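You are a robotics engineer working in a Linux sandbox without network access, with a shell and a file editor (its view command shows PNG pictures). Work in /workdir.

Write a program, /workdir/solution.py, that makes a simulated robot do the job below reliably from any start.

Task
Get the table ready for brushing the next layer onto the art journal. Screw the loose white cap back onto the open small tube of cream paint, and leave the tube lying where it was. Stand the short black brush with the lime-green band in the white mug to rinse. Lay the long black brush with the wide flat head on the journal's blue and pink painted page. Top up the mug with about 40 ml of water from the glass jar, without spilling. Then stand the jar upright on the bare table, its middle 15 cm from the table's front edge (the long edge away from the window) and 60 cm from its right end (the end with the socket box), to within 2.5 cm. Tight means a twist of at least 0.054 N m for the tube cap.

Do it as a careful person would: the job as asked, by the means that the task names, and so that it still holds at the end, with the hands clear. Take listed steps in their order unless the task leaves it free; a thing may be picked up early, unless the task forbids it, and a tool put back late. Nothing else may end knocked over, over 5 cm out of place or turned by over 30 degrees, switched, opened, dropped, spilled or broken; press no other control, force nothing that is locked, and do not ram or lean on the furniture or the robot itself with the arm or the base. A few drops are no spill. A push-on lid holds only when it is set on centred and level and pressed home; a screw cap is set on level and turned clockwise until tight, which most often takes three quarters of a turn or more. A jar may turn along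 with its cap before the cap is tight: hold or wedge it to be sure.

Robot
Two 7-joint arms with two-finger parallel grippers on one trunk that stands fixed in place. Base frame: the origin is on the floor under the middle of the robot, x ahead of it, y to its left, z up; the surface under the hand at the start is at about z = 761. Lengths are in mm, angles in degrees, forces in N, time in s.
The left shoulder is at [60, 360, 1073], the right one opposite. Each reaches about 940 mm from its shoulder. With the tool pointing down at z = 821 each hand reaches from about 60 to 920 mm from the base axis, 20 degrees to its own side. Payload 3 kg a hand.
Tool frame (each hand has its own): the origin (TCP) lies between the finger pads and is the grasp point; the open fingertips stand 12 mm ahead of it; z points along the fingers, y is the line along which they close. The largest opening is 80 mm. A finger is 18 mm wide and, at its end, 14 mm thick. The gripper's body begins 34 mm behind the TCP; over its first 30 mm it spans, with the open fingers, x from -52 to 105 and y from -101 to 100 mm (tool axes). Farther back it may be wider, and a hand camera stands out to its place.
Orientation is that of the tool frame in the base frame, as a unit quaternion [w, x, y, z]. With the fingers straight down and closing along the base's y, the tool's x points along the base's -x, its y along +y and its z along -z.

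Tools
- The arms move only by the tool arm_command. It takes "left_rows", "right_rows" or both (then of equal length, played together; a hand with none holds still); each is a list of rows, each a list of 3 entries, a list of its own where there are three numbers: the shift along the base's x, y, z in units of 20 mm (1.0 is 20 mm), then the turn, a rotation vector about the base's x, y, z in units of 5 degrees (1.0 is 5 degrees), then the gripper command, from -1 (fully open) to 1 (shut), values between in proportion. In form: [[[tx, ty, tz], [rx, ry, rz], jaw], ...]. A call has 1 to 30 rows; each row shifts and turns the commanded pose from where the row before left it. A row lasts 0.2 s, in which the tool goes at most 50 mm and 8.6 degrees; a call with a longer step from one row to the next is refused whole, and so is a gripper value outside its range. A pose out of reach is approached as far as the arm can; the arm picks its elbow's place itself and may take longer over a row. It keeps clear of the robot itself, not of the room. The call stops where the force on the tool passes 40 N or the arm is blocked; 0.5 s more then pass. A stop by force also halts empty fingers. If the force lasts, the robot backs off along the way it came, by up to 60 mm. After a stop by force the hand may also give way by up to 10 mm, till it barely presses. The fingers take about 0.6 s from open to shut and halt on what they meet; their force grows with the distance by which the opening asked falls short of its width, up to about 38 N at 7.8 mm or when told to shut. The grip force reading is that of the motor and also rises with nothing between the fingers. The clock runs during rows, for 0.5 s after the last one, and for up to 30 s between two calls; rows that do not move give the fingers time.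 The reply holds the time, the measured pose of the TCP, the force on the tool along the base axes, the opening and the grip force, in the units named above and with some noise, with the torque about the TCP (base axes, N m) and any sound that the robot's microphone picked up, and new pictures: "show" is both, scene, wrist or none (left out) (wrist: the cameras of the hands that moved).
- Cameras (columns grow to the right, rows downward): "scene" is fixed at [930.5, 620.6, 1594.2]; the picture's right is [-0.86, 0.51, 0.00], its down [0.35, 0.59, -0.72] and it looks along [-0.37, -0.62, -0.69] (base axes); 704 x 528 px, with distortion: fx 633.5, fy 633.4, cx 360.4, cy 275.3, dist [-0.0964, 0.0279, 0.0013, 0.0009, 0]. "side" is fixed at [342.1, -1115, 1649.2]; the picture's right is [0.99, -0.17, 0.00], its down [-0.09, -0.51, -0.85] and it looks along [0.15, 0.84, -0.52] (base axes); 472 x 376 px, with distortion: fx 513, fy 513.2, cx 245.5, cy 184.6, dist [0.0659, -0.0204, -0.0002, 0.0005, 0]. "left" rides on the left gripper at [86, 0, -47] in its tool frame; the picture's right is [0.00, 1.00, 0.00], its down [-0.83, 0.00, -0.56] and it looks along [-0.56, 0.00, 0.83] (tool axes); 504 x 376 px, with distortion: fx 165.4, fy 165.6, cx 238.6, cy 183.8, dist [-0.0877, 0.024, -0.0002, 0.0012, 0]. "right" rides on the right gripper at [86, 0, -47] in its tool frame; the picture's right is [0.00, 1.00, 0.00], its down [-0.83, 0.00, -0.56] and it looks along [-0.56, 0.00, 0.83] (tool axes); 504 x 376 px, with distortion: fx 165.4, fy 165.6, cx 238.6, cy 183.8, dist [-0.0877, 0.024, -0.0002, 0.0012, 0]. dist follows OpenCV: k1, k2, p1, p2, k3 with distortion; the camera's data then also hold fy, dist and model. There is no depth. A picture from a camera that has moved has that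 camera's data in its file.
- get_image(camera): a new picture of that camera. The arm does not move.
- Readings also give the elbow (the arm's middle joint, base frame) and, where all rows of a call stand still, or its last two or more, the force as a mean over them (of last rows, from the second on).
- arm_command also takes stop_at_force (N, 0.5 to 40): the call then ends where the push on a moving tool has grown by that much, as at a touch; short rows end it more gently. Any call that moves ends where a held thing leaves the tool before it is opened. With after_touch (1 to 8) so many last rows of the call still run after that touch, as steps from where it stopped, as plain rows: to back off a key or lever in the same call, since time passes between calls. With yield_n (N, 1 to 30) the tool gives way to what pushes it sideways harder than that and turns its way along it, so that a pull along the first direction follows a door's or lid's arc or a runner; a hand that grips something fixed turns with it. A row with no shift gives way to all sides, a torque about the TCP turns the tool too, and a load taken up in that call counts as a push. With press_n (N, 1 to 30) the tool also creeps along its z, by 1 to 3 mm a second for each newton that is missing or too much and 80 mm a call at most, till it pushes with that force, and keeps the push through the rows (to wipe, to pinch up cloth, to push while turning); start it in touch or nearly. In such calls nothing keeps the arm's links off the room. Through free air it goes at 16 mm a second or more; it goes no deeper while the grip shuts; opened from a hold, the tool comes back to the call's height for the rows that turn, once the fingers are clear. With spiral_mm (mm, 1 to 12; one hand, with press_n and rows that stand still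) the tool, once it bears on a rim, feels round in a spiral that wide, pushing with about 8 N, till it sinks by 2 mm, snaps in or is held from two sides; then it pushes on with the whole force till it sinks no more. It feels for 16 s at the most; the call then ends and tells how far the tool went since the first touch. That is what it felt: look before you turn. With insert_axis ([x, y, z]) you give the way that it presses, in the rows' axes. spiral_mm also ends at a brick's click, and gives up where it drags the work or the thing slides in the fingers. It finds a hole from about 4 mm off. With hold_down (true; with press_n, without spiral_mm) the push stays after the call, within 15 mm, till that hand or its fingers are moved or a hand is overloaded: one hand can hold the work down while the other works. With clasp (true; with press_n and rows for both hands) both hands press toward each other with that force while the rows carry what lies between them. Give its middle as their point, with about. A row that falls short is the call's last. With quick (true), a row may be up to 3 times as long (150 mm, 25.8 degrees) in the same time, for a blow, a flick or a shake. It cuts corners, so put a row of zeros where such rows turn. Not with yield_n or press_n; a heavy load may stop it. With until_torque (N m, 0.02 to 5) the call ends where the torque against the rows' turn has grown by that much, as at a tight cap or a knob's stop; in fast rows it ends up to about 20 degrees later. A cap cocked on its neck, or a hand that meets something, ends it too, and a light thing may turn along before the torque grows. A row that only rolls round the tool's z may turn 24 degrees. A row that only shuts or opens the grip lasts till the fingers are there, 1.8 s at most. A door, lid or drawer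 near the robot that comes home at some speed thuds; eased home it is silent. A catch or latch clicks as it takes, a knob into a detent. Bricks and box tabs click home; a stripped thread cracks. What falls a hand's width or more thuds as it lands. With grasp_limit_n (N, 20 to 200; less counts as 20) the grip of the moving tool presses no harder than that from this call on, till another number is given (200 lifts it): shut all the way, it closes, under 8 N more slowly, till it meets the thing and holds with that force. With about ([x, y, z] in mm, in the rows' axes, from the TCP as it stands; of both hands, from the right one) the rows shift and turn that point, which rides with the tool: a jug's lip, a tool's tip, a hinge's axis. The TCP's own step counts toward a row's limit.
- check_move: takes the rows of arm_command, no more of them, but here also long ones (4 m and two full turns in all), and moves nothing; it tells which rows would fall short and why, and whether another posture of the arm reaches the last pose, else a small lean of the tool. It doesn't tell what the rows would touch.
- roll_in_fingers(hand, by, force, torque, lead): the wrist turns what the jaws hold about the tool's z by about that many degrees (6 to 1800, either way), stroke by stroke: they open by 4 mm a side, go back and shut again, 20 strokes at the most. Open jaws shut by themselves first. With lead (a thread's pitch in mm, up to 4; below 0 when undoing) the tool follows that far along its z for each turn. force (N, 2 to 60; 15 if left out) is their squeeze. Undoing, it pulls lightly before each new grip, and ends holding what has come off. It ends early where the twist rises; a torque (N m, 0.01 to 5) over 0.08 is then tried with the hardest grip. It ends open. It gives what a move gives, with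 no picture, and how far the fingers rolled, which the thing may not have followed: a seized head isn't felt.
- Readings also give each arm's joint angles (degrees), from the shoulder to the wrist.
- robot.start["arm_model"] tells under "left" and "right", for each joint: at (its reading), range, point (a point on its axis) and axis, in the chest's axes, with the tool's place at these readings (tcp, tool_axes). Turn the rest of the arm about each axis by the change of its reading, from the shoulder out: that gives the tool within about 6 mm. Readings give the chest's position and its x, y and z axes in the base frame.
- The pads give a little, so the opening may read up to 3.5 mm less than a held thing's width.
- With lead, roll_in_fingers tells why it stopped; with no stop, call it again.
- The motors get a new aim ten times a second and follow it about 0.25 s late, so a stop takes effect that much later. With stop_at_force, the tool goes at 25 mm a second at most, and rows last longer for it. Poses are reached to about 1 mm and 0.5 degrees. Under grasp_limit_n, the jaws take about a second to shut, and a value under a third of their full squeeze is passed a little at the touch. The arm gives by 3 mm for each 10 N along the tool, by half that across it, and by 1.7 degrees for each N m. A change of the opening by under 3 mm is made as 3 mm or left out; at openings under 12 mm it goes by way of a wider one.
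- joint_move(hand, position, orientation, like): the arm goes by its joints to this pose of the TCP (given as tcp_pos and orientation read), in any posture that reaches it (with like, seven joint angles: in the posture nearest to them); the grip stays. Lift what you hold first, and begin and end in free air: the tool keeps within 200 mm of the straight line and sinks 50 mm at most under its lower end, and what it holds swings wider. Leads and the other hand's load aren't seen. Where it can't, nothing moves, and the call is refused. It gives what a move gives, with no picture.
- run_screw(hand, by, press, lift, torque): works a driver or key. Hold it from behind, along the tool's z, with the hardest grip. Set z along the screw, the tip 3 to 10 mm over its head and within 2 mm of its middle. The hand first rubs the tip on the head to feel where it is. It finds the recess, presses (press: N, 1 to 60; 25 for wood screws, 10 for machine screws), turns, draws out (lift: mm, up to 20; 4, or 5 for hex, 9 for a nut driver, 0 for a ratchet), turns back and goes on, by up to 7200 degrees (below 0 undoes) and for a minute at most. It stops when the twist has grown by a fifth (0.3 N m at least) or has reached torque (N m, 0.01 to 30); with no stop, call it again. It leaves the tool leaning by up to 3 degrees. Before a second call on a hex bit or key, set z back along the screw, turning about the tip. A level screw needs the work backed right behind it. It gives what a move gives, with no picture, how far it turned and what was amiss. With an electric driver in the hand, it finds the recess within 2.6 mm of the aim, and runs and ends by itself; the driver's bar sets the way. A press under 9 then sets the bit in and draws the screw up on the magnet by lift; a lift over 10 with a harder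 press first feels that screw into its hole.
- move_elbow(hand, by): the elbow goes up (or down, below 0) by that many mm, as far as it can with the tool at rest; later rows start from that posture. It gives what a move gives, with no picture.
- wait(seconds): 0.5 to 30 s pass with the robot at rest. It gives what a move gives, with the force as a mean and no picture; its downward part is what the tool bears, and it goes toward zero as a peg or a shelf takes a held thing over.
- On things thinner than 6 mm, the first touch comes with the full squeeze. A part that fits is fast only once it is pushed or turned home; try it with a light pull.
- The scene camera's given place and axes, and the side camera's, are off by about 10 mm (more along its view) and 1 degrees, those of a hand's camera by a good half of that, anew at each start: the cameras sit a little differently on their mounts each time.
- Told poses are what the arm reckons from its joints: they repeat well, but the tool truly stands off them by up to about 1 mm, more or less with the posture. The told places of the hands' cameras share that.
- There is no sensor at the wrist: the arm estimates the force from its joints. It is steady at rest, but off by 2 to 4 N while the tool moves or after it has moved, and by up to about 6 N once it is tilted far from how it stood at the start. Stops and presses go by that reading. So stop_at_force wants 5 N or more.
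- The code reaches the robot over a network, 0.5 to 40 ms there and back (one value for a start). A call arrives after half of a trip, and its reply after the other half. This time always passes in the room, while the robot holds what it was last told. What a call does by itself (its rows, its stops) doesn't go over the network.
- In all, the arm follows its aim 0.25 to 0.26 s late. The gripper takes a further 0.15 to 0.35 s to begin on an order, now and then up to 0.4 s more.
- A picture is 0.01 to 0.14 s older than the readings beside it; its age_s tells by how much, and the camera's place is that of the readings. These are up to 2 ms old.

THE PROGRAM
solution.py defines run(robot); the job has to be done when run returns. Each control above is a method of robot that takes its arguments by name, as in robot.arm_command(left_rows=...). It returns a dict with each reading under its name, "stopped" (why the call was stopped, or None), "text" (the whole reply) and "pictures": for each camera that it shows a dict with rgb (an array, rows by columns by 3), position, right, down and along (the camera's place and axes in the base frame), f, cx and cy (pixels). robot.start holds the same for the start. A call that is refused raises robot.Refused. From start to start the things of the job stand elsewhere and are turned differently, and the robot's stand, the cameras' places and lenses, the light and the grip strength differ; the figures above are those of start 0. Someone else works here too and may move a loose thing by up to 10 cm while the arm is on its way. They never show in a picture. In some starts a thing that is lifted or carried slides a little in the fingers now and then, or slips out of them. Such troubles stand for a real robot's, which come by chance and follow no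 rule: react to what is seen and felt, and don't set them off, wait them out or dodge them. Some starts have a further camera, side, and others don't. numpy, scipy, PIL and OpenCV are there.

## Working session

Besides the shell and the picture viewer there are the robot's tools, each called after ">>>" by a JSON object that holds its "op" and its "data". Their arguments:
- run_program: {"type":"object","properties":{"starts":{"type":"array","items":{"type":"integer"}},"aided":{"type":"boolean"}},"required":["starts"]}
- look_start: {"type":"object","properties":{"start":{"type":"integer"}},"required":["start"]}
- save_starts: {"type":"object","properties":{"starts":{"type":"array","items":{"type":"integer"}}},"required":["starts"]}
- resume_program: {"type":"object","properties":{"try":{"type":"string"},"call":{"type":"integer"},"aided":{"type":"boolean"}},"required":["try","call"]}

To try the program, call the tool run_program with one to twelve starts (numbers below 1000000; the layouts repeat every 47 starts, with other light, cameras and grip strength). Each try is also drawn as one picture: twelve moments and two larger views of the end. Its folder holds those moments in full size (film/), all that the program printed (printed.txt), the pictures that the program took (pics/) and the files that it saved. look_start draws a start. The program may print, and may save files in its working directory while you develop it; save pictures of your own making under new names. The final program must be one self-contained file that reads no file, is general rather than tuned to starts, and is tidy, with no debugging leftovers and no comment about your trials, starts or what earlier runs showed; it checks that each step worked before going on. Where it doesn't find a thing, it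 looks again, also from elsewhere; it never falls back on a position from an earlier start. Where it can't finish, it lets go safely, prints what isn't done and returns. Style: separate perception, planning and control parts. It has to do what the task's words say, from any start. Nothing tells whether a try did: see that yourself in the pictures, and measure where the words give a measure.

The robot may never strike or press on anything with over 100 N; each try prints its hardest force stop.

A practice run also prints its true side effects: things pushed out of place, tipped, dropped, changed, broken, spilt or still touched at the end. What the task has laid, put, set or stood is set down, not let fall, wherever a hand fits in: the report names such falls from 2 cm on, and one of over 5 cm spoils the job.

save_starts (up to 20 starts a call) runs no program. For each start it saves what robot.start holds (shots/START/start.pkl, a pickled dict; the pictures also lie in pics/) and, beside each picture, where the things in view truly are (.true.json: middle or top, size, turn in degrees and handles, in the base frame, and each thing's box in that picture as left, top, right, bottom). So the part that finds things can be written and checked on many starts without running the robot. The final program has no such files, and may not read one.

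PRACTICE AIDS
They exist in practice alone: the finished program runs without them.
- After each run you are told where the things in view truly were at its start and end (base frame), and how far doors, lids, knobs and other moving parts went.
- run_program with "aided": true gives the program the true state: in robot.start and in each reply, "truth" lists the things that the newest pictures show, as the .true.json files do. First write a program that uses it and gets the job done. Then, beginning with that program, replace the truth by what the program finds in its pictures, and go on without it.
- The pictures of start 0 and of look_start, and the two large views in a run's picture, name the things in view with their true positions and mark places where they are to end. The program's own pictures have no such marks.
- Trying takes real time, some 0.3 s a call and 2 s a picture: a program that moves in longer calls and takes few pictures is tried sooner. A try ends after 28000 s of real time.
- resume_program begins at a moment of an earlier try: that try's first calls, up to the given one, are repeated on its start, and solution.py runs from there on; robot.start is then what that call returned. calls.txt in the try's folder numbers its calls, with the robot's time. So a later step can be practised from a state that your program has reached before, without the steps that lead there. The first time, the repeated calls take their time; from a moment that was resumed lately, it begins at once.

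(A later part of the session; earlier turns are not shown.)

```bash
cd /workdir && ls -la . src dev tmp | head -120 && cat build.sh && wc -l src/* dev/*.py
```

```text
.:
total 104
drwxr-xr-x 10 agent agent  4096 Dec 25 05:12 .
drwxr-xr-x 22 root  root   4096 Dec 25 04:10 ..
drwxr-xr-x  2 agent agent  4096 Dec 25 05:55 __pycache__
-rwxr-xr-x  1 agent agent   447 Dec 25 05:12 build.sh
drwxr-xr-x  2 agent agent  4096 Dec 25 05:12 dev
drwxr-xr-x  2 agent agent  4096 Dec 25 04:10 pics
drwxr-xr-x 21 agent agent  4096 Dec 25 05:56 runs
drwxr-xr-x 36 agent agent  4096 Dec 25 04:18 shots
-rw-r--r--  1 agent agent 61034 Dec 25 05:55 solution.py
drwxr-xr-x  2 agent agent  4096 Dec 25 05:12 src
drwxr-xr-x  3 agent agent  4096 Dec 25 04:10 start0
drwxr-xr-x  2 agent agent  4096 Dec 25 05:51 tmp

dev:
total 32
drwxr-xr-x  2 agent agent 4096 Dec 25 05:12 .
drwxr-xr-x 10 agent agent 4096 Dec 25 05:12 ..
-rw-r--r--  1 agent agent 3058 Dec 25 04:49 base.py
-rw-r--r--  1 agent agent 3931 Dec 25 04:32 cam.py
-rw-r--r--  1 agent agent 2636 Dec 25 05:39 hooks.py
-rw-r--r--  1 agent agent 1791 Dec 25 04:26 kin.py
-rw-r--r--  1 agent agent 1304 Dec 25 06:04 stub.py
-rw-r--r--  1 agent agent 1392 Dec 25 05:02 truthscene.py

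src:
total 76
drwxr-xr-x  2 agent agent  4096 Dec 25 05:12 .
drwxr-xr-x 10 agent agent  4096 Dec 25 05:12 ..
-rw-r--r--  1 agent agent  6318 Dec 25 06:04 p1_geometry.py
-rw-r--r--  1 agent agent 35691 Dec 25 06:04 p3_planning.py
-rw-r--r--  1 agent agent 22930 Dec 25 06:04 p4_control.py

tmp:
total 8440
drwxr-xr-x  2 agent agent    4096 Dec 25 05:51 .
drwxr-xr-x 10 agent agent    4096 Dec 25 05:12 ..
-rw-r--r--  1 agent agent    1253 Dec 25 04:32 c1.py
-rw-r--r--  1 agent agent    1279 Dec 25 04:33 c2.py
-rw-r--r--  1 agent agent    1529 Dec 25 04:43 c3.py
-rw-r--r--  1 agent agent     656 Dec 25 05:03 dbg1.py
-rw-r--r--  1 agent agent   11388 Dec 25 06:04 e.py
-rw-r--r--  1 agent agent     718 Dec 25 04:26 e1.py
-rw-r--r--  1 agent agent     505 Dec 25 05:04 ed.py
-rw-r--r--  1 agent agent    2107 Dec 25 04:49 exp_pour.py
-rw-r--r--  1 agent agent     204 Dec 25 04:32 fix0r.pkl
-rw-r--r--  1 agent agent     800 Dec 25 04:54 ikcmp.py
-rw-r--r--  1 agent agent    2099 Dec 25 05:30 lg.py
-rw-r--r--  1 agent agent 3187822 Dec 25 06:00 m1.png
-rw-r--r--  1 agent agent 2097418 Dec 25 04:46 m2.png
-rw-r--r--  1 agent agent 3200428 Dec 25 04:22 m3.png
-rw-r--r--  1 agent agent     820 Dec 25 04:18 mont.py
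-rw-r--r--  1 agent agent     662 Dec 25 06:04 o1
-rw-r--r--  1 agent agent    1188 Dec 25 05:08 o1.txt
-rw-r--r--  1 agent agent     662 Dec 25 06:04 o2
-rw-r--r--  1 agent agent    1190 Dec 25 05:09 o2.txt
-rw-r--r--  1 agent agent    1090 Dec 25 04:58 ov.py
-rw-r--r--  1 agent agent   30713 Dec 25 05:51 p3_neck.py
-rw-r--r--  1 agent agent     635 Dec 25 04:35 patch.py
-rw-r--r--  1 agent agent    2100 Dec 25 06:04 plantest.py
-rw-r--r--  1 agent agent     771 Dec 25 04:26 reach.py
-rw-r--r--  1 agent agent     405 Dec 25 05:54 t1.py
-rw-r--r--  1 agent agent    1156 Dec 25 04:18 tab.py
-rw-r--r--  1 agent agent     219 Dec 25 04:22 v.py
-rw-r--r--  1 agent agent     205 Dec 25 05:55 x1.py
#!/bin/bash
cd /workdir
case $1 in
 stub) cat src/p1_geometry.py dev/stub.py src/p3_planning.py src/p4_control.py dev/truthscene.py dev/hooks.py $2 > solution.py;;
 dev) cat src/p1_geometry.py src/p2_perception.py src/p3_planning.py src/p4_control.py dev/hooks.py $2 > solution.py;;
 final) cat src/p1_geometry.py src/p2_perception.py src/p3_planning.py src/p4_control.py > solution.py;;
esac
python -m py_compile solution.py && wc -l solution.py
  185 src/p1_geometry.py
  640 src/p3_planning.py
  493 src/p4_control.py
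   56 dev/base.py
   66 dev/cam.py
   45 dev/hooks.py
   36 dev/kin.py
   27 dev/stub.py
   23 dev/truthscene.py
 1571 total
```

```bash
cd /workdir && cat src/p1_geometry.py
```

```text
"""Gets the table ready for the next layer of the art journal.

The file has four parts: shared geometry, perception (pictures to measurements), planning
(measurements to tool routes) and control (routes to robot calls, with a check after each step).
Lengths are in mm, angles in degrees, volumes in ml; poses are 4x4 matrices in the base frame.
"""
import itertools
from dataclasses import dataclass, field, replace

import cv2
import numpy as np
from scipy import ndimage
from scipy.optimize import brentq, least_squares
from scipy.spatial.transform import Rotation

# ======================================================================================
# The job, the things and shared geometry
# ======================================================================================

POUR_ML = 40.0
JAR_FROM_FRONT, JAR_FROM_RIGHT = 150.0, 600.0
CAP_TORQUE, CAP_LEAD = 0.1, 3.0
NOMINAL_TABLE = 761.0

CAP_RADIUS, CAP_HEIGHT = 18.0, 19.0
TUBE_LENGTH, TUBE_RADIUS, TUBE_SLOPE = 132.0, 17.5, 7.5
MUG_RADIUS, MUG_BORE, MUG_HEIGHT, MUG_FLOOR, MUG_HANDLE = 43.0, 39.0, 97.0, 7.0, 76.0
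JAR_RADIUS, JAR_NECK, JAR_HEIGHT = 35.5, 31.5, 128.0
JAR_BORE = ((4.0, 33.0), (94.0, 33.0), (111.0, 28.0), (128.0, 28.0))
PAGE_LENGTH, PAGE_WIDTH, PAGE_HEIGHT = 210.0, 148.0, 10.0
BRUSH_LENGTH = {"short brush": 174.0, "long brush": 230.0}
BRUSH_RADIUS = {"short brush": 3.5, "long brush": 5.0}

UP = np.array([0.0, 0.0, 1.0])
JAR_LIP = np.array([JAR_BORE[-1][1], 0.0, JAR_HEIGHT])
TOOL_DOWN = np.diag([-1.0, 1.0, -1.0])
CAMERA_ON_TOOL = np.array([86.0, 0.0, -47.0])


@dataclass(frozen=True)
class Spot:
    """Where a thing is on the table. The yaw points to its neck, bristles or handle."""
    x: float
    y: float
    yaw: float = 0.0

    @property
    def along(self):
        return heading(self.yaw)

    def point(self, z, ahead=0.0):
        return np.array([self.x, self.y, 0.0]) + np.multiply.outer(z, UP) + np.multiply.outer(ahead, self.along)

    def distance(self, other):
        return float(np.hypot(self.x - other.x, self.y - other.y))

    def differs(self, other, reach=10.0, angle=15.0):
        return self.distance(other) > reach or abs(wrap(self.yaw - other.yaw)) > angle


@dataclass
class Scene:
    """All that is known of the table."""
    table: float = NOMINAL_TABLE
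    things: dict = field(default_factory=dict)
    clutter: np.ndarray = None
    capped: bool = False
    standing_brush: np.ndarray = None
    jar_goal: Spot = None


def unit(v):
    v = np.asarray(v, float)
    return v / np.maximum(np.linalg.norm(v, axis=-1, keepdims=True), 1e-9)


def wrap(degrees):
    return (degrees + 180.0) % 360.0 - 180.0


def heading(yaw):
    a = np.radians(yaw)
    return np.stack([np.cos(a), np.sin(a), np.zeros_like(a)], -1)


def yaw_of(v):
    return np.degrees(np.arctan2(v[..., 1], v[..., 0]))


def rotation(vector):
    """Rotation matrices from rotation vectors in degrees."""
    vector = np.asarray(vector, float)
    return Rotation.from_rotvec(np.radians(vector).reshape(-1, 3)).as_matrix().reshape(vector.shape + (3,))


def rotation_vector(matrix):
    return np.degrees(Rotation.from_matrix(matrix.reshape(-1, 3, 3)).as_rotvec()).reshape(matrix.shape[:-1])


def turn(axis, degrees):
    return rotation(np.asarray(axis, float) * np.asarray(degrees, float)[..., None])


def tool_axes(yaw=0.0, pitch=0.0, roll=0.0):
    """Fingers down, then leant towards the yaw by the pitch. At roll 0 the camera trails."""
    return turn(UP, yaw) @ turn([0, -1, 0], pitch) @ TOOL_DOWN @ turn(UP, roll)


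def pose(position, axes):
    position = np.asarray(position, float)
    result = np.zeros(np.broadcast_shapes(position.shape[:-1], axes.shape[:-2]) + (4, 4))
    result[..., :3, :3], result[..., :3, 3], result[..., 3, 3] = axes, position, 1.0
    return result


def shifted(poses, offset):
    return pose(poses[..., :3, 3] + offset, poses[..., :3, :3])


def carried(poses, points):
    """Points given in the frame of the poses, in the base frame."""
    return points @ np.swapaxes(poses[..., :3, :3], -1, -2) + poses[..., None, :3, 3]


def difference(a, b):
    """The shift and the rotation vector that lead from pose a to pose b."""
    return b[..., :3, 3] - a[..., :3, 3], rotation_vector(b[..., :3, :3] @ np.swapaxes(a[..., :3, :3], -1, -2))


def between(a, b, share):
    shift, spin = difference(a, b)
    return pose(a[..., :3, 3] + shift * share, rotation(spin * share) @ a[..., :3, :3])


def frame_of(spot):
    return pose(spot.point(0.0), turn(UP, spot.yaw))


def displacement(name, planned, found):
    """The move that takes a thing from its planned to its found spot; the turn of a round thing does not matter."""
    if name in ("cap", "mug", "jar"):
        found = replace(found, yaw=planned.yaw)
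    return frame_of(found) @ np.linalg.inv(frame_of(planned))


def on_page(page, points, margin=0.0):
    local = (points[..., :2] - [page.x, page.y]) @ turn(UP, page.yaw)[:2, :2]
    return (np.abs(local) < [PAGE_LENGTH / 2 + margin, PAGE_WIDTH / 2 + margin]).all(-1)


def combinations(*choices):
    """One array for each list of choices; together they run through every combination."""
    return [grid.ravel() for grid in np.meshgrid(*map(np.asarray, choices), indexing="ij")]


def ring(radius, z, count=24):
    return heading(np.linspace(0, 360, count, endpoint=False)) * radius + UP * z


class Grid:
    """A square lattice over the table; rows run along x and columns along y."""

    def __init__(self, x0, x1, y0, y1, step):
        self.origin, self.step = np.array([x0, y0], float), step
        self.shape = (int((x1 - x0) / step) + 1, int((y1 - y0) / step) + 1)

    @classmethod
    def around(cls, spot, reach, step):
        return cls(spot.x - reach, spot.x + reach, spot.y - reach, spot.y + reach, step)

    def points(self, z):
        xy = np.moveaxis(np.indices(self.shape), 0, -1) * self.step + self.origin
        return np.dstack([xy, np.full(self.shape, float(z))])

    def place(self, row, column):
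        return np.stack([row, column], -1) * self.step + self.origin

    def cells(self, points):
        index = np.rint((points[..., :2] - self.origin) / self.step).astype(np.int32)
        return index[..., 0].clip(0, self.shape[0] - 1), index[..., 1].clip(0, self.shape[1] - 1)


CLUTTER_GRID = Grid(160, 1120, -720, 720, 4.0)
```

```bash
cd /workdir && cat src/p3_planning.py
```

```text
# ======================================================================================
# Planning
# ======================================================================================

SIDES = ("left", "right")
TRAVEL_HEIGHT = 330.0
FINGER_TIP, FINGER_HALF_WIDTH, FINGER_THICKNESS = 12.0, 9.0, 14.0
CAP_GRIP_HEIGHT, TUBE_GRIP_HEIGHT, TUBE_GRIP_AHEAD = 13.5, 14.5, 18.0
NECK_IN_HAND = np.array([TUBE_GRIP_AHEAD - TUBE_LENGTH / 2, 0.0, 1.2])
CAPPING_YAW = 100.0
CAPPING_AXES = tool_axes(CAPPING_YAW)
LEANING_TILT, LEANING = 20.0, {"back": 40.0, "least": 70.0}
POURING_TILTS = {"brim": 38.0, "flowing": 62.0, "peak": 84.0}
JAR_GRIP_HEIGHT, JAR_NECK_GRIP_HEIGHT, JAR_LIFTS = 84.0, 124.5, (34.0, 115.0)


def box_points(low, high, spacing):
    axes = [np.linspace(a, b, int(np.ceil((b - a) / spacing)) + 1) for a, b in zip(low, high)]
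    points = np.stack(combinations(*axes), -1)
    return points[((points == low) | (points == high)).any(1)]


HAND_BODY = np.vstack([box_points([-24, -102, -100], [24, 102, -34], 24),
                       box_points([-52, -22, -85], [-26, 22, -34], 26),
                       box_points([62, -24, -95], [106, 24, -34], 24)]
                      + [ring(52, z, 12) for z in (-110, -140, -170)])
ARM_BALL = np.vstack([ring(62, 0, 12), ring(44, -44, 8), [[0, 0, -62]]])
JAR_SHELL = np.vstack([ring(JAR_RADIUS, z, 16) for z in (0, 24, 48, 72, 96)]
                      + [ring(JAR_NECK, z, 16) for z in (112, JAR_HEIGHT)])


def finger_points(opening):
    inner = opening / 2
    one = np.vstack([box_points([-FINGER_HALF_WIDTH, inner, -8], [FINGER_HALF_WIDTH, inner + FINGER_THICKNESS, FINGER_TIP], 10),
                     box_points([-10, inner, -34], [10, inner + 26, -20], 20)])
    return np.vstack([one, one * [1, -1, 1]])


POURING_HAND = np.vstack([HAND_BODY, finger_points(2 * JAR_RADIUS)])


class Arm:
    """Kinematics of one arm, for many postures at once."""

    def __init__(self, model, chest, side):
        self.side = side
        self.rest = np.radians(model["at"])
        self.low, self.high = np.radians(model["range"]).T
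        self.points = carried(chest, np.array(model["point"]))
        self.axes = unit(model["axis"]) @ chest[:3, :3].T
        self.tool = chest @ pose(model["tcp"], Rotation.from_matrix(np.transpose(model["tool_axes"])).as_matrix())
        self.cross = np.array([np.cross(np.eye(3), axis) for axis in self.axes])
        self.shoulder = self.points[0]

    def forward(self, q):
        """The tool's pose and each joint's point and axis."""
        axes, origin = np.tile(np.eye(3), (len(q), 1, 1)), np.zeros((len(q), 3))
        joints, spins = [], []
        for angle, point, axis, cross in zip((q - self.rest).T[..., None, None], self.points, self.axes, self.cross):
            joints.append(axes @ point + origin)
            spins.append(axes @ axis)
            axes = axes @ (np.eye(3) + np.sin(angle) * cross + (1 - np.cos(angle)) * (cross @ cross))
            origin = joints[-1] - axes @ point
        return pose(origin, axes) @ self.tool, np.stack(joints, 1), np.stack(spins, 1)

    def approach(self, q, goal, rounds):
        """Least joint motion towards the goal, as the robot makes it; joint limits are not applied."""
        lever = 200.0
        for remaining in range(rounds, -1, -1):
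            tool, joints, spins = self.forward(q)
            shift, spin = difference(tool, goal)
            error = np.hstack([shift, lever * np.radians(spin)])
            if not remaining:
                return q, np.linalg.norm(error, axis=1), joints
            rates = np.concatenate([np.cross(spins, tool[:, None, :3, 3] - joints), lever * spins], 2)
            damping = np.eye(6) * (25 + 0.02 * (error ** 2).sum(1))[:, None, None]
            step = (rates @ np.linalg.solve(np.swapaxes(rates, 1, 2) @ rates + damping, error[..., None]))[..., 0]
            q = q + step * np.minimum(1, 0.4 / np.abs(step).max(1).clip(1e-9))[:, None]

    def postures(self, goals, swivels=0.0, twists=0.0):
        """One posture for each goal, found from an elbow swung sideways by the swivel and a twisted forearm."""
        q = np.tile([0.0, 40, 0, 95, 0, 50, 0], (len(goals), 1))
        q[:, 0] = yaw_of(goals[:, :3, 3] - self.shoulder) - 0.7 * swivels
        q[:, 2], q[:, 4] = swivels, twists - 0.8 * swivels
        q = np.radians(q)
        facing = np.swapaxes(self.forward(q)[0][:, :3, :3], 1, 2) @ goals[:, :3, :3]
        q[:, 6] = np.arctan2(facing[:, 1, 0] - facing[:, 0, 1], facing[:, 0, 0] + facing[:, 1, 1])
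        q, error, _ = self.approach(q, goals, 22)
        middle = (self.low + self.high) / 2
        return middle + np.radians(wrap(np.degrees(q - middle))), error

    def strain(self, q, joints):
        """Cost of nearing a joint limit, full stretch or the trunk; infinite beyond them."""
        room = np.degrees(np.minimum(q - self.low, self.high - q))
        room[:, 3] = np.minimum(room[:, 3], np.degrees(q[:, 3]) - 30)
        inward = (200 - joints[:, 3, 1] * np.sign(self.shoulder[1])).clip(0)
        cost = ((1 - room / 15).clip(0) ** 2).sum(1) * 4 + (inward / 100) ** 2
        return np.where(room.min(1) < 2, np.inf, cost)

    def reaches(self, goals):
        """Whether upper arm and forearm are long enough for these tool poses."""
        elbow, wrist = self.points[3], self.points[5]
        x, y, z = carried(np.linalg.inv(self.tool), wrist[None])[0]
        shoulder = np.einsum("...i,...ij->...j", self.shoulder - goals[..., :3, 3], goals[..., :3, :3])
        needed = np.hypot(np.hypot(shoulder[..., 0], shoulder[..., 1]) - np.hypot(x, y), shoulder[..., 2] - z)
        return needed < np.linalg.norm(elbow - self.shoulder) + np.linalg.norm(wrist - elbow) - 1.5


class Relief:
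    """Heights of all that stands on the table, grown sideways and upwards by ever wider margins."""
    GRID = Grid(160, 1120, -720, 720, 2.0)
    MARGINS = ((4.0, 2.0), (8.0, 5.0), (16.0, 10.0))
    CLUTTER_DOUBT = 8.0

    def __init__(self, scene, without=()):
        self.table = scene.table
        self.xy = self.GRID.points(0)[..., :2]
        self.height = np.zeros(self.GRID.shape, np.float32)
        for name, spot in scene.things.items():
            if name not in without:
                self.add_thing(name, spot)
        if scene.standing_brush is not None and "short brush" not in without:
            foot, top = scene.standing_brush - UP * self.table
            self.add_rod((foot + top) / 2 + UP * 6, top + UP * 6, 8)
        clutter = 0 * self.height if scene.clutter is None else scene.clutter[CLUTTER_GRID.cells(self.xy)]
        certain = np.maximum(self.height, clutter - self.CLUTTER_DOUBT)
        self.height = np.maximum(self.height, clutter)
        self.grown = [self.grow(certain, 0, 0)] + [self.grow(self.height, *margin) for margin in self.MARGINS]

    def add_thing(self, name, spot):
        if name == "page":
            self.lift(on_page(spot, self.xy, -3), PAGE_HEIGHT)
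        elif name == "mug":
            self.add_rod(spot.point(MUG_HEIGHT), spot.point(MUG_HEIGHT), MUG_RADIUS)
            self.add_rod(spot.point(MUG_HEIGHT - 8), spot.point(MUG_HEIGHT - 14, MUG_HANDLE - 8), 9)
        elif name == "jar":
            self.add_rod(spot.point(JAR_HEIGHT), spot.point(JAR_HEIGHT), JAR_RADIUS)
        elif name == "cap":
            self.add_rod(spot.point(CAP_HEIGHT), spot.point(CAP_HEIGHT), CAP_RADIUS)
        elif name == "tube":
            self.add_rod(spot.point(15, 20 - TUBE_LENGTH / 2), spot.point(38, TUBE_LENGTH / 2 - 15), 22)
        else:
            half, radius = BRUSH_LENGTH[name] / 2, BRUSH_RADIUS[name]
            self.add_rod(spot.point(2 * radius + 1, -half), spot.point(2 * radius + 1, half), radius + 1)

    def add_rod(self, a, b, radius):
        span, offset = (b - a)[:2], self.xy - a[:2]
        share = (offset @ span / max(span @ span, 1e-9)).clip(0, 1)
        self.lift(np.linalg.norm(offset - share[..., None] * span, axis=-1) <= radius, a[2] + share * (b[2] - a[2]))

    def lift(self, where, height):
        self.height = np.maximum(self.height, np.where(where, height, 0)).astype(np.float32)

    def grow(self, height, sideways, upwards):
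        size = 2 * int(sideways / self.GRID.step) + 1
        grown = cv2.dilate(height, cv2.getStructuringElement(cv2.MORPH_ELLIPSE, (size, size)))
        return np.where(grown > 0, grown + upwards + self.table, -np.inf)

    def risk(self, points, costs, floor):
        """For each set of points, the cost of the narrowest margin that it enters."""
        cells, z = self.GRID.cells(points), points[..., 2]
        risk = np.where((z < self.table + floor).any(-1), np.inf, 0.0)
        for grown, cost in zip(self.grown, costs):
            risk = np.maximum(risk, np.where((z < grown[cells]).any(-1), cost, 0.0))
        return risk

    def hand_risk(self, poses, opening):
        return (self.risk(carried(poses, HAND_BODY), (np.inf, 8, 3, 0.8), 9)
                + self.risk(carried(poses, finger_points(opening)), (np.inf, 1.5, 0.5, 0), 0))

    def load_risk(self, poses, load):
        return self.risk(carried(poses, load), (np.inf, 1, 0.3, 0), -3)

    def arm_risk(self, joints):
        elbow, wrist, flange = joints[:, 3], joints[:, 4], joints[:, 6]
        balls = np.stack([flange, wrist] + [wrist + (elbow - wrist) * share for share in (0.2, 0.4, 0.7, 1.0)], 1)
        return self.risk((balls[:, :, None] + ARM_BALL).reshape(len(joints), -1, 3), (np.inf, np.inf, np.inf, 2), 20)

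    def is_free(self, points):
        return np.isinf(self.grown[-1][self.GRID.cells(points)]).all(-1)


@dataclass
class Options:
    """Many routes of one shape for one arm: named tool poses in order, and what each route costs."""
    arm: Arm
    poses: dict
    cost: np.ndarray
    opening: float
    tightest: str
    load: np.ndarray = None
    loaded: tuple = ()
    notes: dict = field(default_factory=dict)
    twists: tuple = (0.0,)

    def subset(self, chosen):
        return replace(self, poses=entries(self.poses, chosen), cost=self.cost[chosen], notes=entries(self.notes, chosen),
                       load=None if self.load is None else self.load[chosen])

    def risk(self, relief, poses, names):
        risk = relief.hand_risk(poses, self.opening)
        return risk + relief.load_risk(poses, self.load) if set(names) <= set(self.loaded) else risk

    def screened(self, relief):
        """The routes whose named poses are near enough and clear, cheapest first."""
        options = self.subset(np.all([self.arm.reaches(p) for p in self.poses.values()], 0) & np.isfinite(self.cost))
        risk = np.zeros(len(options.cost))
        for name in sorted(self.poses, key=lambda name: name != self.tightest):
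            risk = np.maximum(risk, options.risk(relief, options.poses[name], [name]))
            options, risk = options.subset(np.isfinite(risk)), risk[np.isfinite(risk)]
        return options.subset(np.argsort(options.cost + risk, kind="stable"))

    def traced(self, relief, q, names):
        """Follows the named poses from the postures q; gives the postures at each and the worst cost on the way."""
        postures, worst = {names[0]: q}, np.zeros(len(q))
        for a, b in zip(names, names[1:]):
            shift, spin = difference(self.poses[a], self.poses[b])
            steps = int(max(np.linalg.norm(shift, axis=1).max() / 30, np.linalg.norm(spin, axis=1).max() / 10)) + 1
            for share in np.arange(1, steps + 1) / steps:
                goals = between(self.poses[a], self.poses[b], share)
                q, error, joints = self.arm.approach(q, goals, 4)
                cost = self.arm.strain(q, joints) + relief.arm_risk(joints) + self.risk(relief, goals, [a, b])
                worst = np.maximum(worst, np.where(error > 2, np.inf, cost))
            postures[b] = q
        return postures, worst


@dataclass
class Route:
    """One chosen route, with the arm's posture at each named pose."""
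    side: str
    poses: dict
    postures: dict
    cost: float
    opening: float
    notes: dict


def entries(table, index):
    return {name: column[index] for name, column in table.items()}


def feasible_routes(options, relief, posture=None, batches=4, size=60):
    """Traces the most promising options. With a posture the routes begin in it, else in the best of several."""
    options, routes = options.screened(relief), []
    names = list(options.poses)
    pivot = 0 if posture is not None else names.index(options.tightest)
    if posture is None and len(options.cost):
        options = options.subset(np.arange(min(len(options.cost), 1500)))
        options = options.subset(options.arm.postures(options.poses[options.tightest], np.zeros(len(options.cost)))[1] < 12)
    for first in range(0, min(len(options.cost), batches * size), size):
        if routes and min(route.cost for route in routes) < options.cost[first] + 1:
            break
        index = np.arange(first, min(first + size, len(options.cost)))
        if posture is None:
            index, swivels, twists = combinations(index, [-70.0, -35.0, 0.0, 35.0, 70.0], options.twists)
            q, error = options.arm.postures(options.poses[options.tightest][index], swivels, twists)
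            usable = (error < 0.5) & np.isfinite(options.arm.strain(q, options.arm.forward(q)[1]))
            index, q = index[usable], q[usable]
        else:
            q = np.tile(posture, (len(index), 1))
        if not len(index):
            continue
        batch = options.subset(index)
        earlier, cost_before = batch.traced(relief, q, names[pivot::-1])
        later, cost_after = batch.traced(relief, q, names[pivot:])
        cost = batch.cost + np.maximum(cost_before, cost_after)
        routes += [Route(options.arm.side, entries(batch.poses, i), entries(earlier | later, i), cost[i], options.opening,
                         entries(batch.notes, i))
                   for i in np.flatnonzero(np.isfinite(cost))]
    return sorted(routes, key=lambda route: route.cost)


def eased_steps(path, shift, spin):
    """Poses along straight lines through the path, at most this far apart, with a gentle start and end."""
    poses = []
    for a, b in zip(path, path[1:]):
        length = max(np.linalg.norm(part) / most for part, most in zip(difference(a, b), (shift, spin)))
        pace = np.ones(int(length) + 1 + 2 * (length > 2))
        pace[[0, -1]] = 0.5
        poses += [between(a, b, share) for share in np.cumsum(pace) / pace.sum()]
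    return poses


def parking_pose(arm, table):
    outward = np.sign(arm.shoulder[1])
    return pose(arm.shoulder * [1, 1, 0] + [290, 170 * outward, table + TRAVEL_HEIGHT + 20], tool_axes(20 * outward))


def overhead(arm, poses, height):
    """Easy poses at the given height, from which the hand can come down to these poses."""
    offset = poses[..., :3, 3] - arm.shoulder
    distance = np.linalg.norm(offset[..., :2], axis=-1, keepdims=True)
    position = arm.shoulder + offset * distance.clip(330, 700) / distance
    position[..., 2] = height
< truncated lines 296-392 >
... * (squeeze > 2)[:, None]


def brush_opening(skew):
    return 22.0 + 0.4 * abs(skew)


def brush_grip_options(arm, scene, name, from_tip, cost_of, skew):
    shape = np.stack(combinations(from_tip, [0.0, -12, 12, -22, 22, -30, 30, -37, 37, -44, 44], [0.0, 180],
                                  np.array([0.0, -1.3, 1.3]) * BRUSH_RADIUS[name], [skew]), -1)
    grips, held, _ = brush_grip(scene, name, shape)
    cost = cost_of(shape[:, 0]) + (shape[:, 1] / 25) ** 2 + np.abs(shape[:, 3]) / 4 + (skew / 20) ** 2
    return Options(arm, descent(arm, scene.table, grips, shifted(grips, UP * 40)), cost, brush_opening(skew), "final",
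                   notes={"held": held, "shape": shape})


def rod_points(ends):
    return ends[..., :1, :] + np.linspace(0, 1, 24)[:, None] * (ends[..., 1:, :] - ends[..., :1, :])


def plan_laying(arm, scene, name, held, middles, yaws, cost):
    """Lays a held brush level with its middle at one of the given points."""
    along = unit(held[0] - held[1])
    across = unit(np.array([0.0, 1, 0]) - along * along[1])
    normal = np.cross(along, across)
    sign = -np.sign(normal[2])
    axes = turn(UP, yaws) @ np.stack([along, across * sign, normal * sign])
    finals = pose(middles + UP * BRUSH_RADIUS[name] - axes @ held.mean(0), axes)
    lowest = carried(finals, finger_points(10))[..., 2].min(1)
    finals = shifted(finals, UP * (middles[:, 2] + 0.8 - lowest).clip(0)[:, None])
    options = Options(arm, descent(arm, scene.table, finals, shifted(finals, UP * 40)), cost, 24, "final",
                      np.tile(rod_points(held), (len(cost), 1, 1)), ("entry", "above", "near", "final"),
                      {"middle": middles, "yaw": yaws})
    return cheapest([feasible_routes(options, Relief(scene, [name]))])


def plan_laying_aside(arm, scene, name, held):
    """Lays a brush on the bare table near the robot, where it is easy to take again."""
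    yaw, x, y = combinations([0.0, 30, -30, 60, -60, 90, -90], [40.0, 0], [0.0, 60, -60, -120])
    middles = scene.jar_goal.point(scene.table) + np.stack([x, y, 0 * x], -1)
    footprints = middles[:, None] + np.linspace(-125, 125, 14)[:, None] * heading(yaw)[:, None]
    cost = np.where(Relief(scene, [name]).is_free(footprints), np.abs(yaw) / 90 + np.abs(y) / 100, np.inf)
    return plan_laying(arm, scene, name, held, middles, yaw, cost)


def plan_laying_on_page(arm, scene, held):
    page = scene.things["page"]
    slant, flip, aside = combinations([27.0, -27, 15, -15, 0], [0.0, 180], [0.0, -15, 15])
    middles = page.point(scene.table + PAGE_HEIGHT) + aside[:, None] * heading(page.yaw + 90)
    cost = (27 - np.abs(slant)) / 20 + np.abs(aside) / 10
    return plan_laying(arm, scene, "long brush", held, middles, page.yaw + slant + flip, cost)


def leaning_brush(scene, azimuth, lean):
    """The tip and the end of the short brush in the mug, with its tip near the wall that it leans away from."""
    foot = scene.things["mug"].point(scene.table + MUG_FLOOR + 3) - heading(azimuth) * (MUG_BORE - 13)
    axis = heading(azimuth) * np.sin(np.radians(lean))[..., None] + UP * np.cos(np.radians(lean))[..., None]
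    return np.stack([foot, foot + axis * BRUSH_LENGTH["short brush"]], -2)


def standing_options(arm, scene, held, azimuth_costs):
    """Ways to stand the held short brush in the mug; azimuth_costs rates the sides that it may lean to."""
    index, lean, spin = combinations(np.arange(len(azimuth_costs)), [31.0, 24, 17, 11], np.arange(0.0, 360, 15))
    azimuth = index * 360.0 / len(azimuth_costs)
    ends = leaning_brush(scene, azimuth, lean)
    down, along = unit(ends[:, 0] - ends[:, 1]), unit(held[0] - held[1])
    across = unit(np.array([0.0, 1, 0]) - along * along[1])
    level = np.einsum("nij,nj->ni", turn(down, spin), heading(azimuth + 90))
    axes = np.stack([down, level, np.cross(down, level)], -1) @ np.stack([along, across, np.cross(along, across)])
    finals = pose(ends[:, 0] - axes @ held[0], axes)
    centred = scene.things["mug"].point(scene.table + MUG_HEIGHT + 20) - ends[:, 0]
    near, clear = shifted(finals, centred), shifted(finals, -32 * axes[..., 2])
    poses = {"entry": overhead(arm, near, scene.table + TRAVEL_HEIGHT + 30), "near": near, "final": finals,
             "clear": clear, "away": shifted(clear, UP * 90)}
    cost = azimuth_costs[index] + (31 - lean) / 10 + np.where(axes[:, 2, 2] > -0.1, np.inf, 1.5 * (1 + axes[:, 2, 2]))
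    return Options(arm, poses, cost, 30, "final", np.tile(rod_points(held), (len(cost), 1, 1)), ("entry", "near"),
                   {"ends": ends, "azimuth": azimuth, "lean": lean})


def plan_standing(arm, scene, held, azimuth_costs, relief=None):
    relief = relief or Relief(scene, ["short brush"])
    return cheapest([feasible_routes(standing_options(arm, scene, held, azimuth_costs), relief)])


def with_sequel(routes, kind_of, sequel):
    """The route that is cheapest together with the one that the sequel, a planner, finds to follow it."""
    best, tried = None, set()
    for route in sorted(routes, key=lambda route: route.cost):
        if kind_of(route) in tried:
            continue
        if len(tried) > (12 if best else 40) or best and route.cost + 1 > best.cost:
            break
        tried.add(kind_of(route))
        following = sequel(route)
        if following and (best is None or route.cost + following.cost < best.cost):
            best = replace(route, cost=route.cost + following.cost)
    return best


def plan_brush_grip(arms, scene, name, from_tip, cost_of, sequel, skews=(0.0,)):
    """The cheapest pinch of a brush, given a planner for what is then done with it."""
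    relief = Relief(scene, [name])
    routes = [route for arm in arms.values() for skew in skews
              for route in feasible_routes(brush_grip_options(arm, scene, name, from_tip, cost_of, skew), relief, size=250)]
    return with_sequel(routes, lambda route: (route.side, *route.notes["shape"]),
                       lambda route: sequel(arms[route.side], route.notes["held"]))


def plan_short_brush_grip(arms, scene, azimuth_costs):
    """Takes the short brush near the end of its handle, so that it can be stood in the mug."""
    relief = Relief(scene, ["short brush"])
    return plan_brush_grip(arms, scene, "short brush", [152.0, 140, 162], lambda reach: abs(reach - 152) / 15,
                           lambda arm, held: plan_standing(arm, scene, held, azimuth_costs, relief))


def plan_any_brush_grip(arms, scene, name):
    """Takes an awkwardly placed brush wherever the fingers fit, to lay it aside."""
    return plan_brush_grip(arms, scene, name, [90.0, 70, 50, 30, 110, 130, 150], lambda reach: ((reach - 90) / 40) ** 2,
                           lambda arm, held: plan_laying_aside(arm, scene, name, held), (0, 20, -20, 35, -35, 48, -48, 60, -60))


def plan_long_brush_grip(arms, scene):
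    return plan_brush_grip(arms, scene, "long brush", [110.0, 85, 135, 60, 160, 185], lambda reach: ((reach - 110) / 35) ** 2,
                           lambda arm, held: plan_laying_on_page(arm, scene, held), (0, 20, -20, 35, -35))


def jar_grips(yaw, pitch):
    """Tool poses on the jar's body with the camera on top, in the frame of the jar's base."""
    short = 4.0 + (90 - pitch) / 7
    return pose(UP * JAR_GRIP_HEIGHT - np.asarray(short)[..., None] * heading(yaw), tool_axes(yaw, pitch, 180))


def tipped_jar(scene, direction, tilt, in_jar, aside, back=14.0, least=20.0):
    """Tool poses that hold the jar's lip over the mug, as low as hand and jar can go.

    The jar's x axis points the way that it tips; in_jar is the tool's pose in the jar's frame.
    """
    lean = turn([0, 1, 0], tilt)
    offset = np.stack(np.broadcast_arrays(-back, aside, 0.0), -1)
    tipped = pose(offset - lean @ JAR_LIP, lean)
    height = least
    for points in (carried(tipped, JAR_SHELL), carried(tipped @ in_jar, POURING_HAND)):
        over_mug = np.linalg.norm(points[..., :2], axis=-1) < MUG_RADIUS + 6
        height = np.maximum(height, 7 - np.where(over_mug, points[..., 2], np.inf).min(-1))
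    return pose(scene.things["mug"].point(scene.table + MUG_HEIGHT + height), turn(UP, direction)) @ tipped @ in_jar


def pouring_options(arm, scene):
    """Ways to take the jar from the side and tip it over the mug by rolling the hand."""
    jar, mug = (scene.things[name].point(scene.table) for name in ("jar", "mug"))
    pitch, way, slant, oblique, aside = combinations(
        [76.0, 83, 90], [-1.0, 1], [0.0, -15, 15, -30, 30, -45, 45, -60, 60, -75, 75], [0.0, 15, 30], [0.0, 12])
    direction = yaw_of(mug - arm.shoulder) + slant + way * (90 - oblique)
    in_jar, sideways = jar_grips(-way * (90 - oblique), pitch), way * aside
    tipped = {"leaning": tipped_jar(scene, direction, 0 * pitch + LEANING_TILT, in_jar, sideways, **LEANING)}
    for name, tilt in POURING_TILTS.items():
        tipped[name] = tipped_jar(scene, direction, 0 * pitch + tilt, in_jar, sideways)
    fall = carried(tipped["flowing"] @ np.linalg.inv(in_jar), JAR_LIP[None])[:, 0, 2] - scene.table - MUG_HEIGHT
    cost = np.abs(slant) / 90 + oblique / 60 + aside / 20 + (fall - 20) / 15
    index, swerve, lift = combinations(np.arange(len(cost)), [0.0, -20, 20, -40, 40, -60, 60, -85, 85], JAR_LIFTS)
    grips = shifted(jar_grips(yaw_of(jar - arm.shoulder) + swerve, pitch[index]), jar)
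    forward, lifts = heading(yaw_of(grips[:, :3, 2])), lift[:, None] * UP
    near = shifted(grips, UP * 15 - 52 * forward)
    beside = pose(mug - 120 * heading(direction), turn(UP, direction)) @ in_jar
    poses = {"entry": overhead(arm, near, scene.table + TRAVEL_HEIGHT), "above": shifted(near, UP * 95 - 10 * forward),
             "near": near, "final": grips, "lifted": shifted(grips, lifts), "beside": shifted(beside[index], lifts)}
    return Options(arm, poses | entries(tipped, index), cost[index] + np.abs(swerve) / 60 + lift / 100, 80, "peak",
                   carried(np.linalg.inv(in_jar), JAR_SHELL)[index], ("lifted", "beside", *tipped),
                   entries({"direction": direction, "aside": sideways, "held": in_jar, "lip": fall, "p": np.stack([pitch, way, slant, oblique], -1)}, index) | {"lift": lift},
                   (0.0, 180.0))


def with_jar_setting(arms, scene, routes, last):
    return with_sequel(routes, lambda route: (route.side, *np.degrees(route.postures[last]) // 20),
                       lambda route: plan_jar_setting(arms[route.side], scene, route.poses[last], route.postures[last],
                                                      route.notes["held"], scene.jar_goal))


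def plan_pouring(arms, scene):
    relief = Relief(scene, ["jar"])
    routes = [route for arm in arms.values() for route in feasible_routes(pouring_options(arm, scene), relief, batches=8, size=120)]
    return with_jar_setting(arms, scene, routes, "beside")


def plan_jar_fetching(arms, scene):
    """Takes a hemmed-in jar from above by its neck, to carry it to where it can be taken from the side."""
    relief, jar, routes = Relief(scene, ["jar"]), scene.things["jar"].point(scene.table), []
    for arm in arms.values():
        swerve, pitch, lift = combinations(np.arange(-90.0, 91, 30), [20.0, 35, 50], JAR_LIFTS)
        axes = tool_axes(yaw_of(jar - arm.shoulder) + swerve, pitch)
        in_jar, grips = pose(UP * JAR_NECK_GRIP_HEIGHT, axes), pose(jar + UP * JAR_NECK_GRIP_HEIGHT, axes)
        poses = descent(arm, scene.table, grips, shifted(grips, UP * 45)) | {"lifted": shifted(grips, UP * lift[:, None])}
        routes += feasible_routes(Options(arm, poses, np.abs(swerve) / 90 + lift / 100, 80, "final", notes={"held": in_jar}), relief)
    return with_jar_setting(arms, scene, routes, "lifted")


def rate_leaning_sides(arms, scene, count=12):
    """For each side to which the brush may lean in the mug, the cost of the best pour that it leaves open."""
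    relief = Relief(scene, ["jar", "short brush"])
    routes = [route for arm in arms.values() for route in feasible_routes(pouring_options(arm, scene), relief, size=300)]
    rods = rod_points(leaning_brush(scene, *combinations(np.arange(count) * 360.0 / count, [30.0, 38.0])))[:, 14::3]
    costs = np.full(count, 30.0)
    for route in {(route.side, route.notes["direction"], route.notes["aside"]): route for route in routes[::-1]}.values():
        poses = np.array([route.poses[name] for name in ("beside", "leaning", *POURING_TILTS)])
        swept = carried(poses, np.vstack([POURING_HAND, carried(np.linalg.inv(route.notes["held"]), JAR_SHELL)])).reshape(-1, 3)
        gap = np.linalg.norm(rods[:, :, None] - swept[swept[:, 2] < scene.table + 220], axis=-1).reshape(count, -1).min(1)
        costs = np.minimum(costs, route.cost + ((55 - gap).clip(0) / 10) ** 2)
    return costs - costs.min()


def plan_jar_setting(arm, scene, start, posture, in_jar, goal):
    """Carries the jar from where the hand is to the goal, upright and as low as it can."""
    yaw, bow, lift = combinations(np.arange(-180.0, 180, 15), [0.0, -120, 120], JAR_LIFTS)
    jar = start @ np.linalg.inv(in_jar)
    level = pose(jar[:3, 3] * [1, 1, 0] + UP * (scene.table + lift)[:, None], turn(UP, yaw_of(jar[:3, 0]))) @ in_jar
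    finals = pose(goal.point(scene.table), turn(UP, yaw)) @ in_jar
    above = shifted(finals, UP * lift[:, None])
    midway = shifted(between(level, above, 0.5), bow[:, None] * unit(np.cross(UP, goal.point(0.0) - jar[:3, 3])))
    clear = shifted(finals, UP * 15 - 52 * finals[:, :3, 2])
    poses = {"start": np.tile(start, (len(yaw), 1, 1)), "level": level, "midway": midway, "above": above, "final": finals,
             "clear": clear, "away": shifted(clear, UP * 95)}
    cost = np.linalg.norm(difference(level, finals)[1], axis=1) / 180 + np.abs(bow) / 200 + lift / 100
    load = np.tile(carried(np.linalg.inv(in_jar), JAR_SHELL), (len(yaw), 1, 1))
    options = Options(arm, poses, cost, 80, "final", load, ("level", "midway", "above", "final"))
    return cheapest([feasible_routes(options, Relief(scene, ["jar"]), posture, size=72)])


def jar_volume(tilt, surface):
    """What the tilted jar holds below a level surface, given by its height over the middle of the base."""
    z = np.linspace(JAR_BORE[0][0], JAR_HEIGHT, 250)
    radius, tilt = np.interp(z, *np.transpose(JAR_BORE)), np.radians(max(tilt, 0.01))
    cut = ((z * np.cos(tilt) - surface) / np.sin(tilt) / radius).clip(-1, 1)
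    return float((radius ** 2 * (np.arccos(cut) - cut * np.sqrt(1 - cut ** 2))).mean() * (z[-1] - z[0]) / 1000)


def brimful(tilt):
    """What the jar holds at this tilt with the water just at the lip."""
    return jar_volume(tilt, JAR_HEIGHT * np.cos(np.radians(tilt)) - JAR_BORE[-1][1] * np.sin(np.radians(tilt)))


def brim_tilt(volume):
    return brentq(lambda tilt: brimful(tilt) - np.clip(volume, 15, brimful(15)), 10, 100)


def pouring_tilts(volume, amount):
    """The tilt to start from, then one for each row of a brisk pour."""
    return list(brim_tilt(volume) + np.array([-10, -4.5, 2.5] + [8.5] * 6 + [1.5, -5.5, -10]))
```

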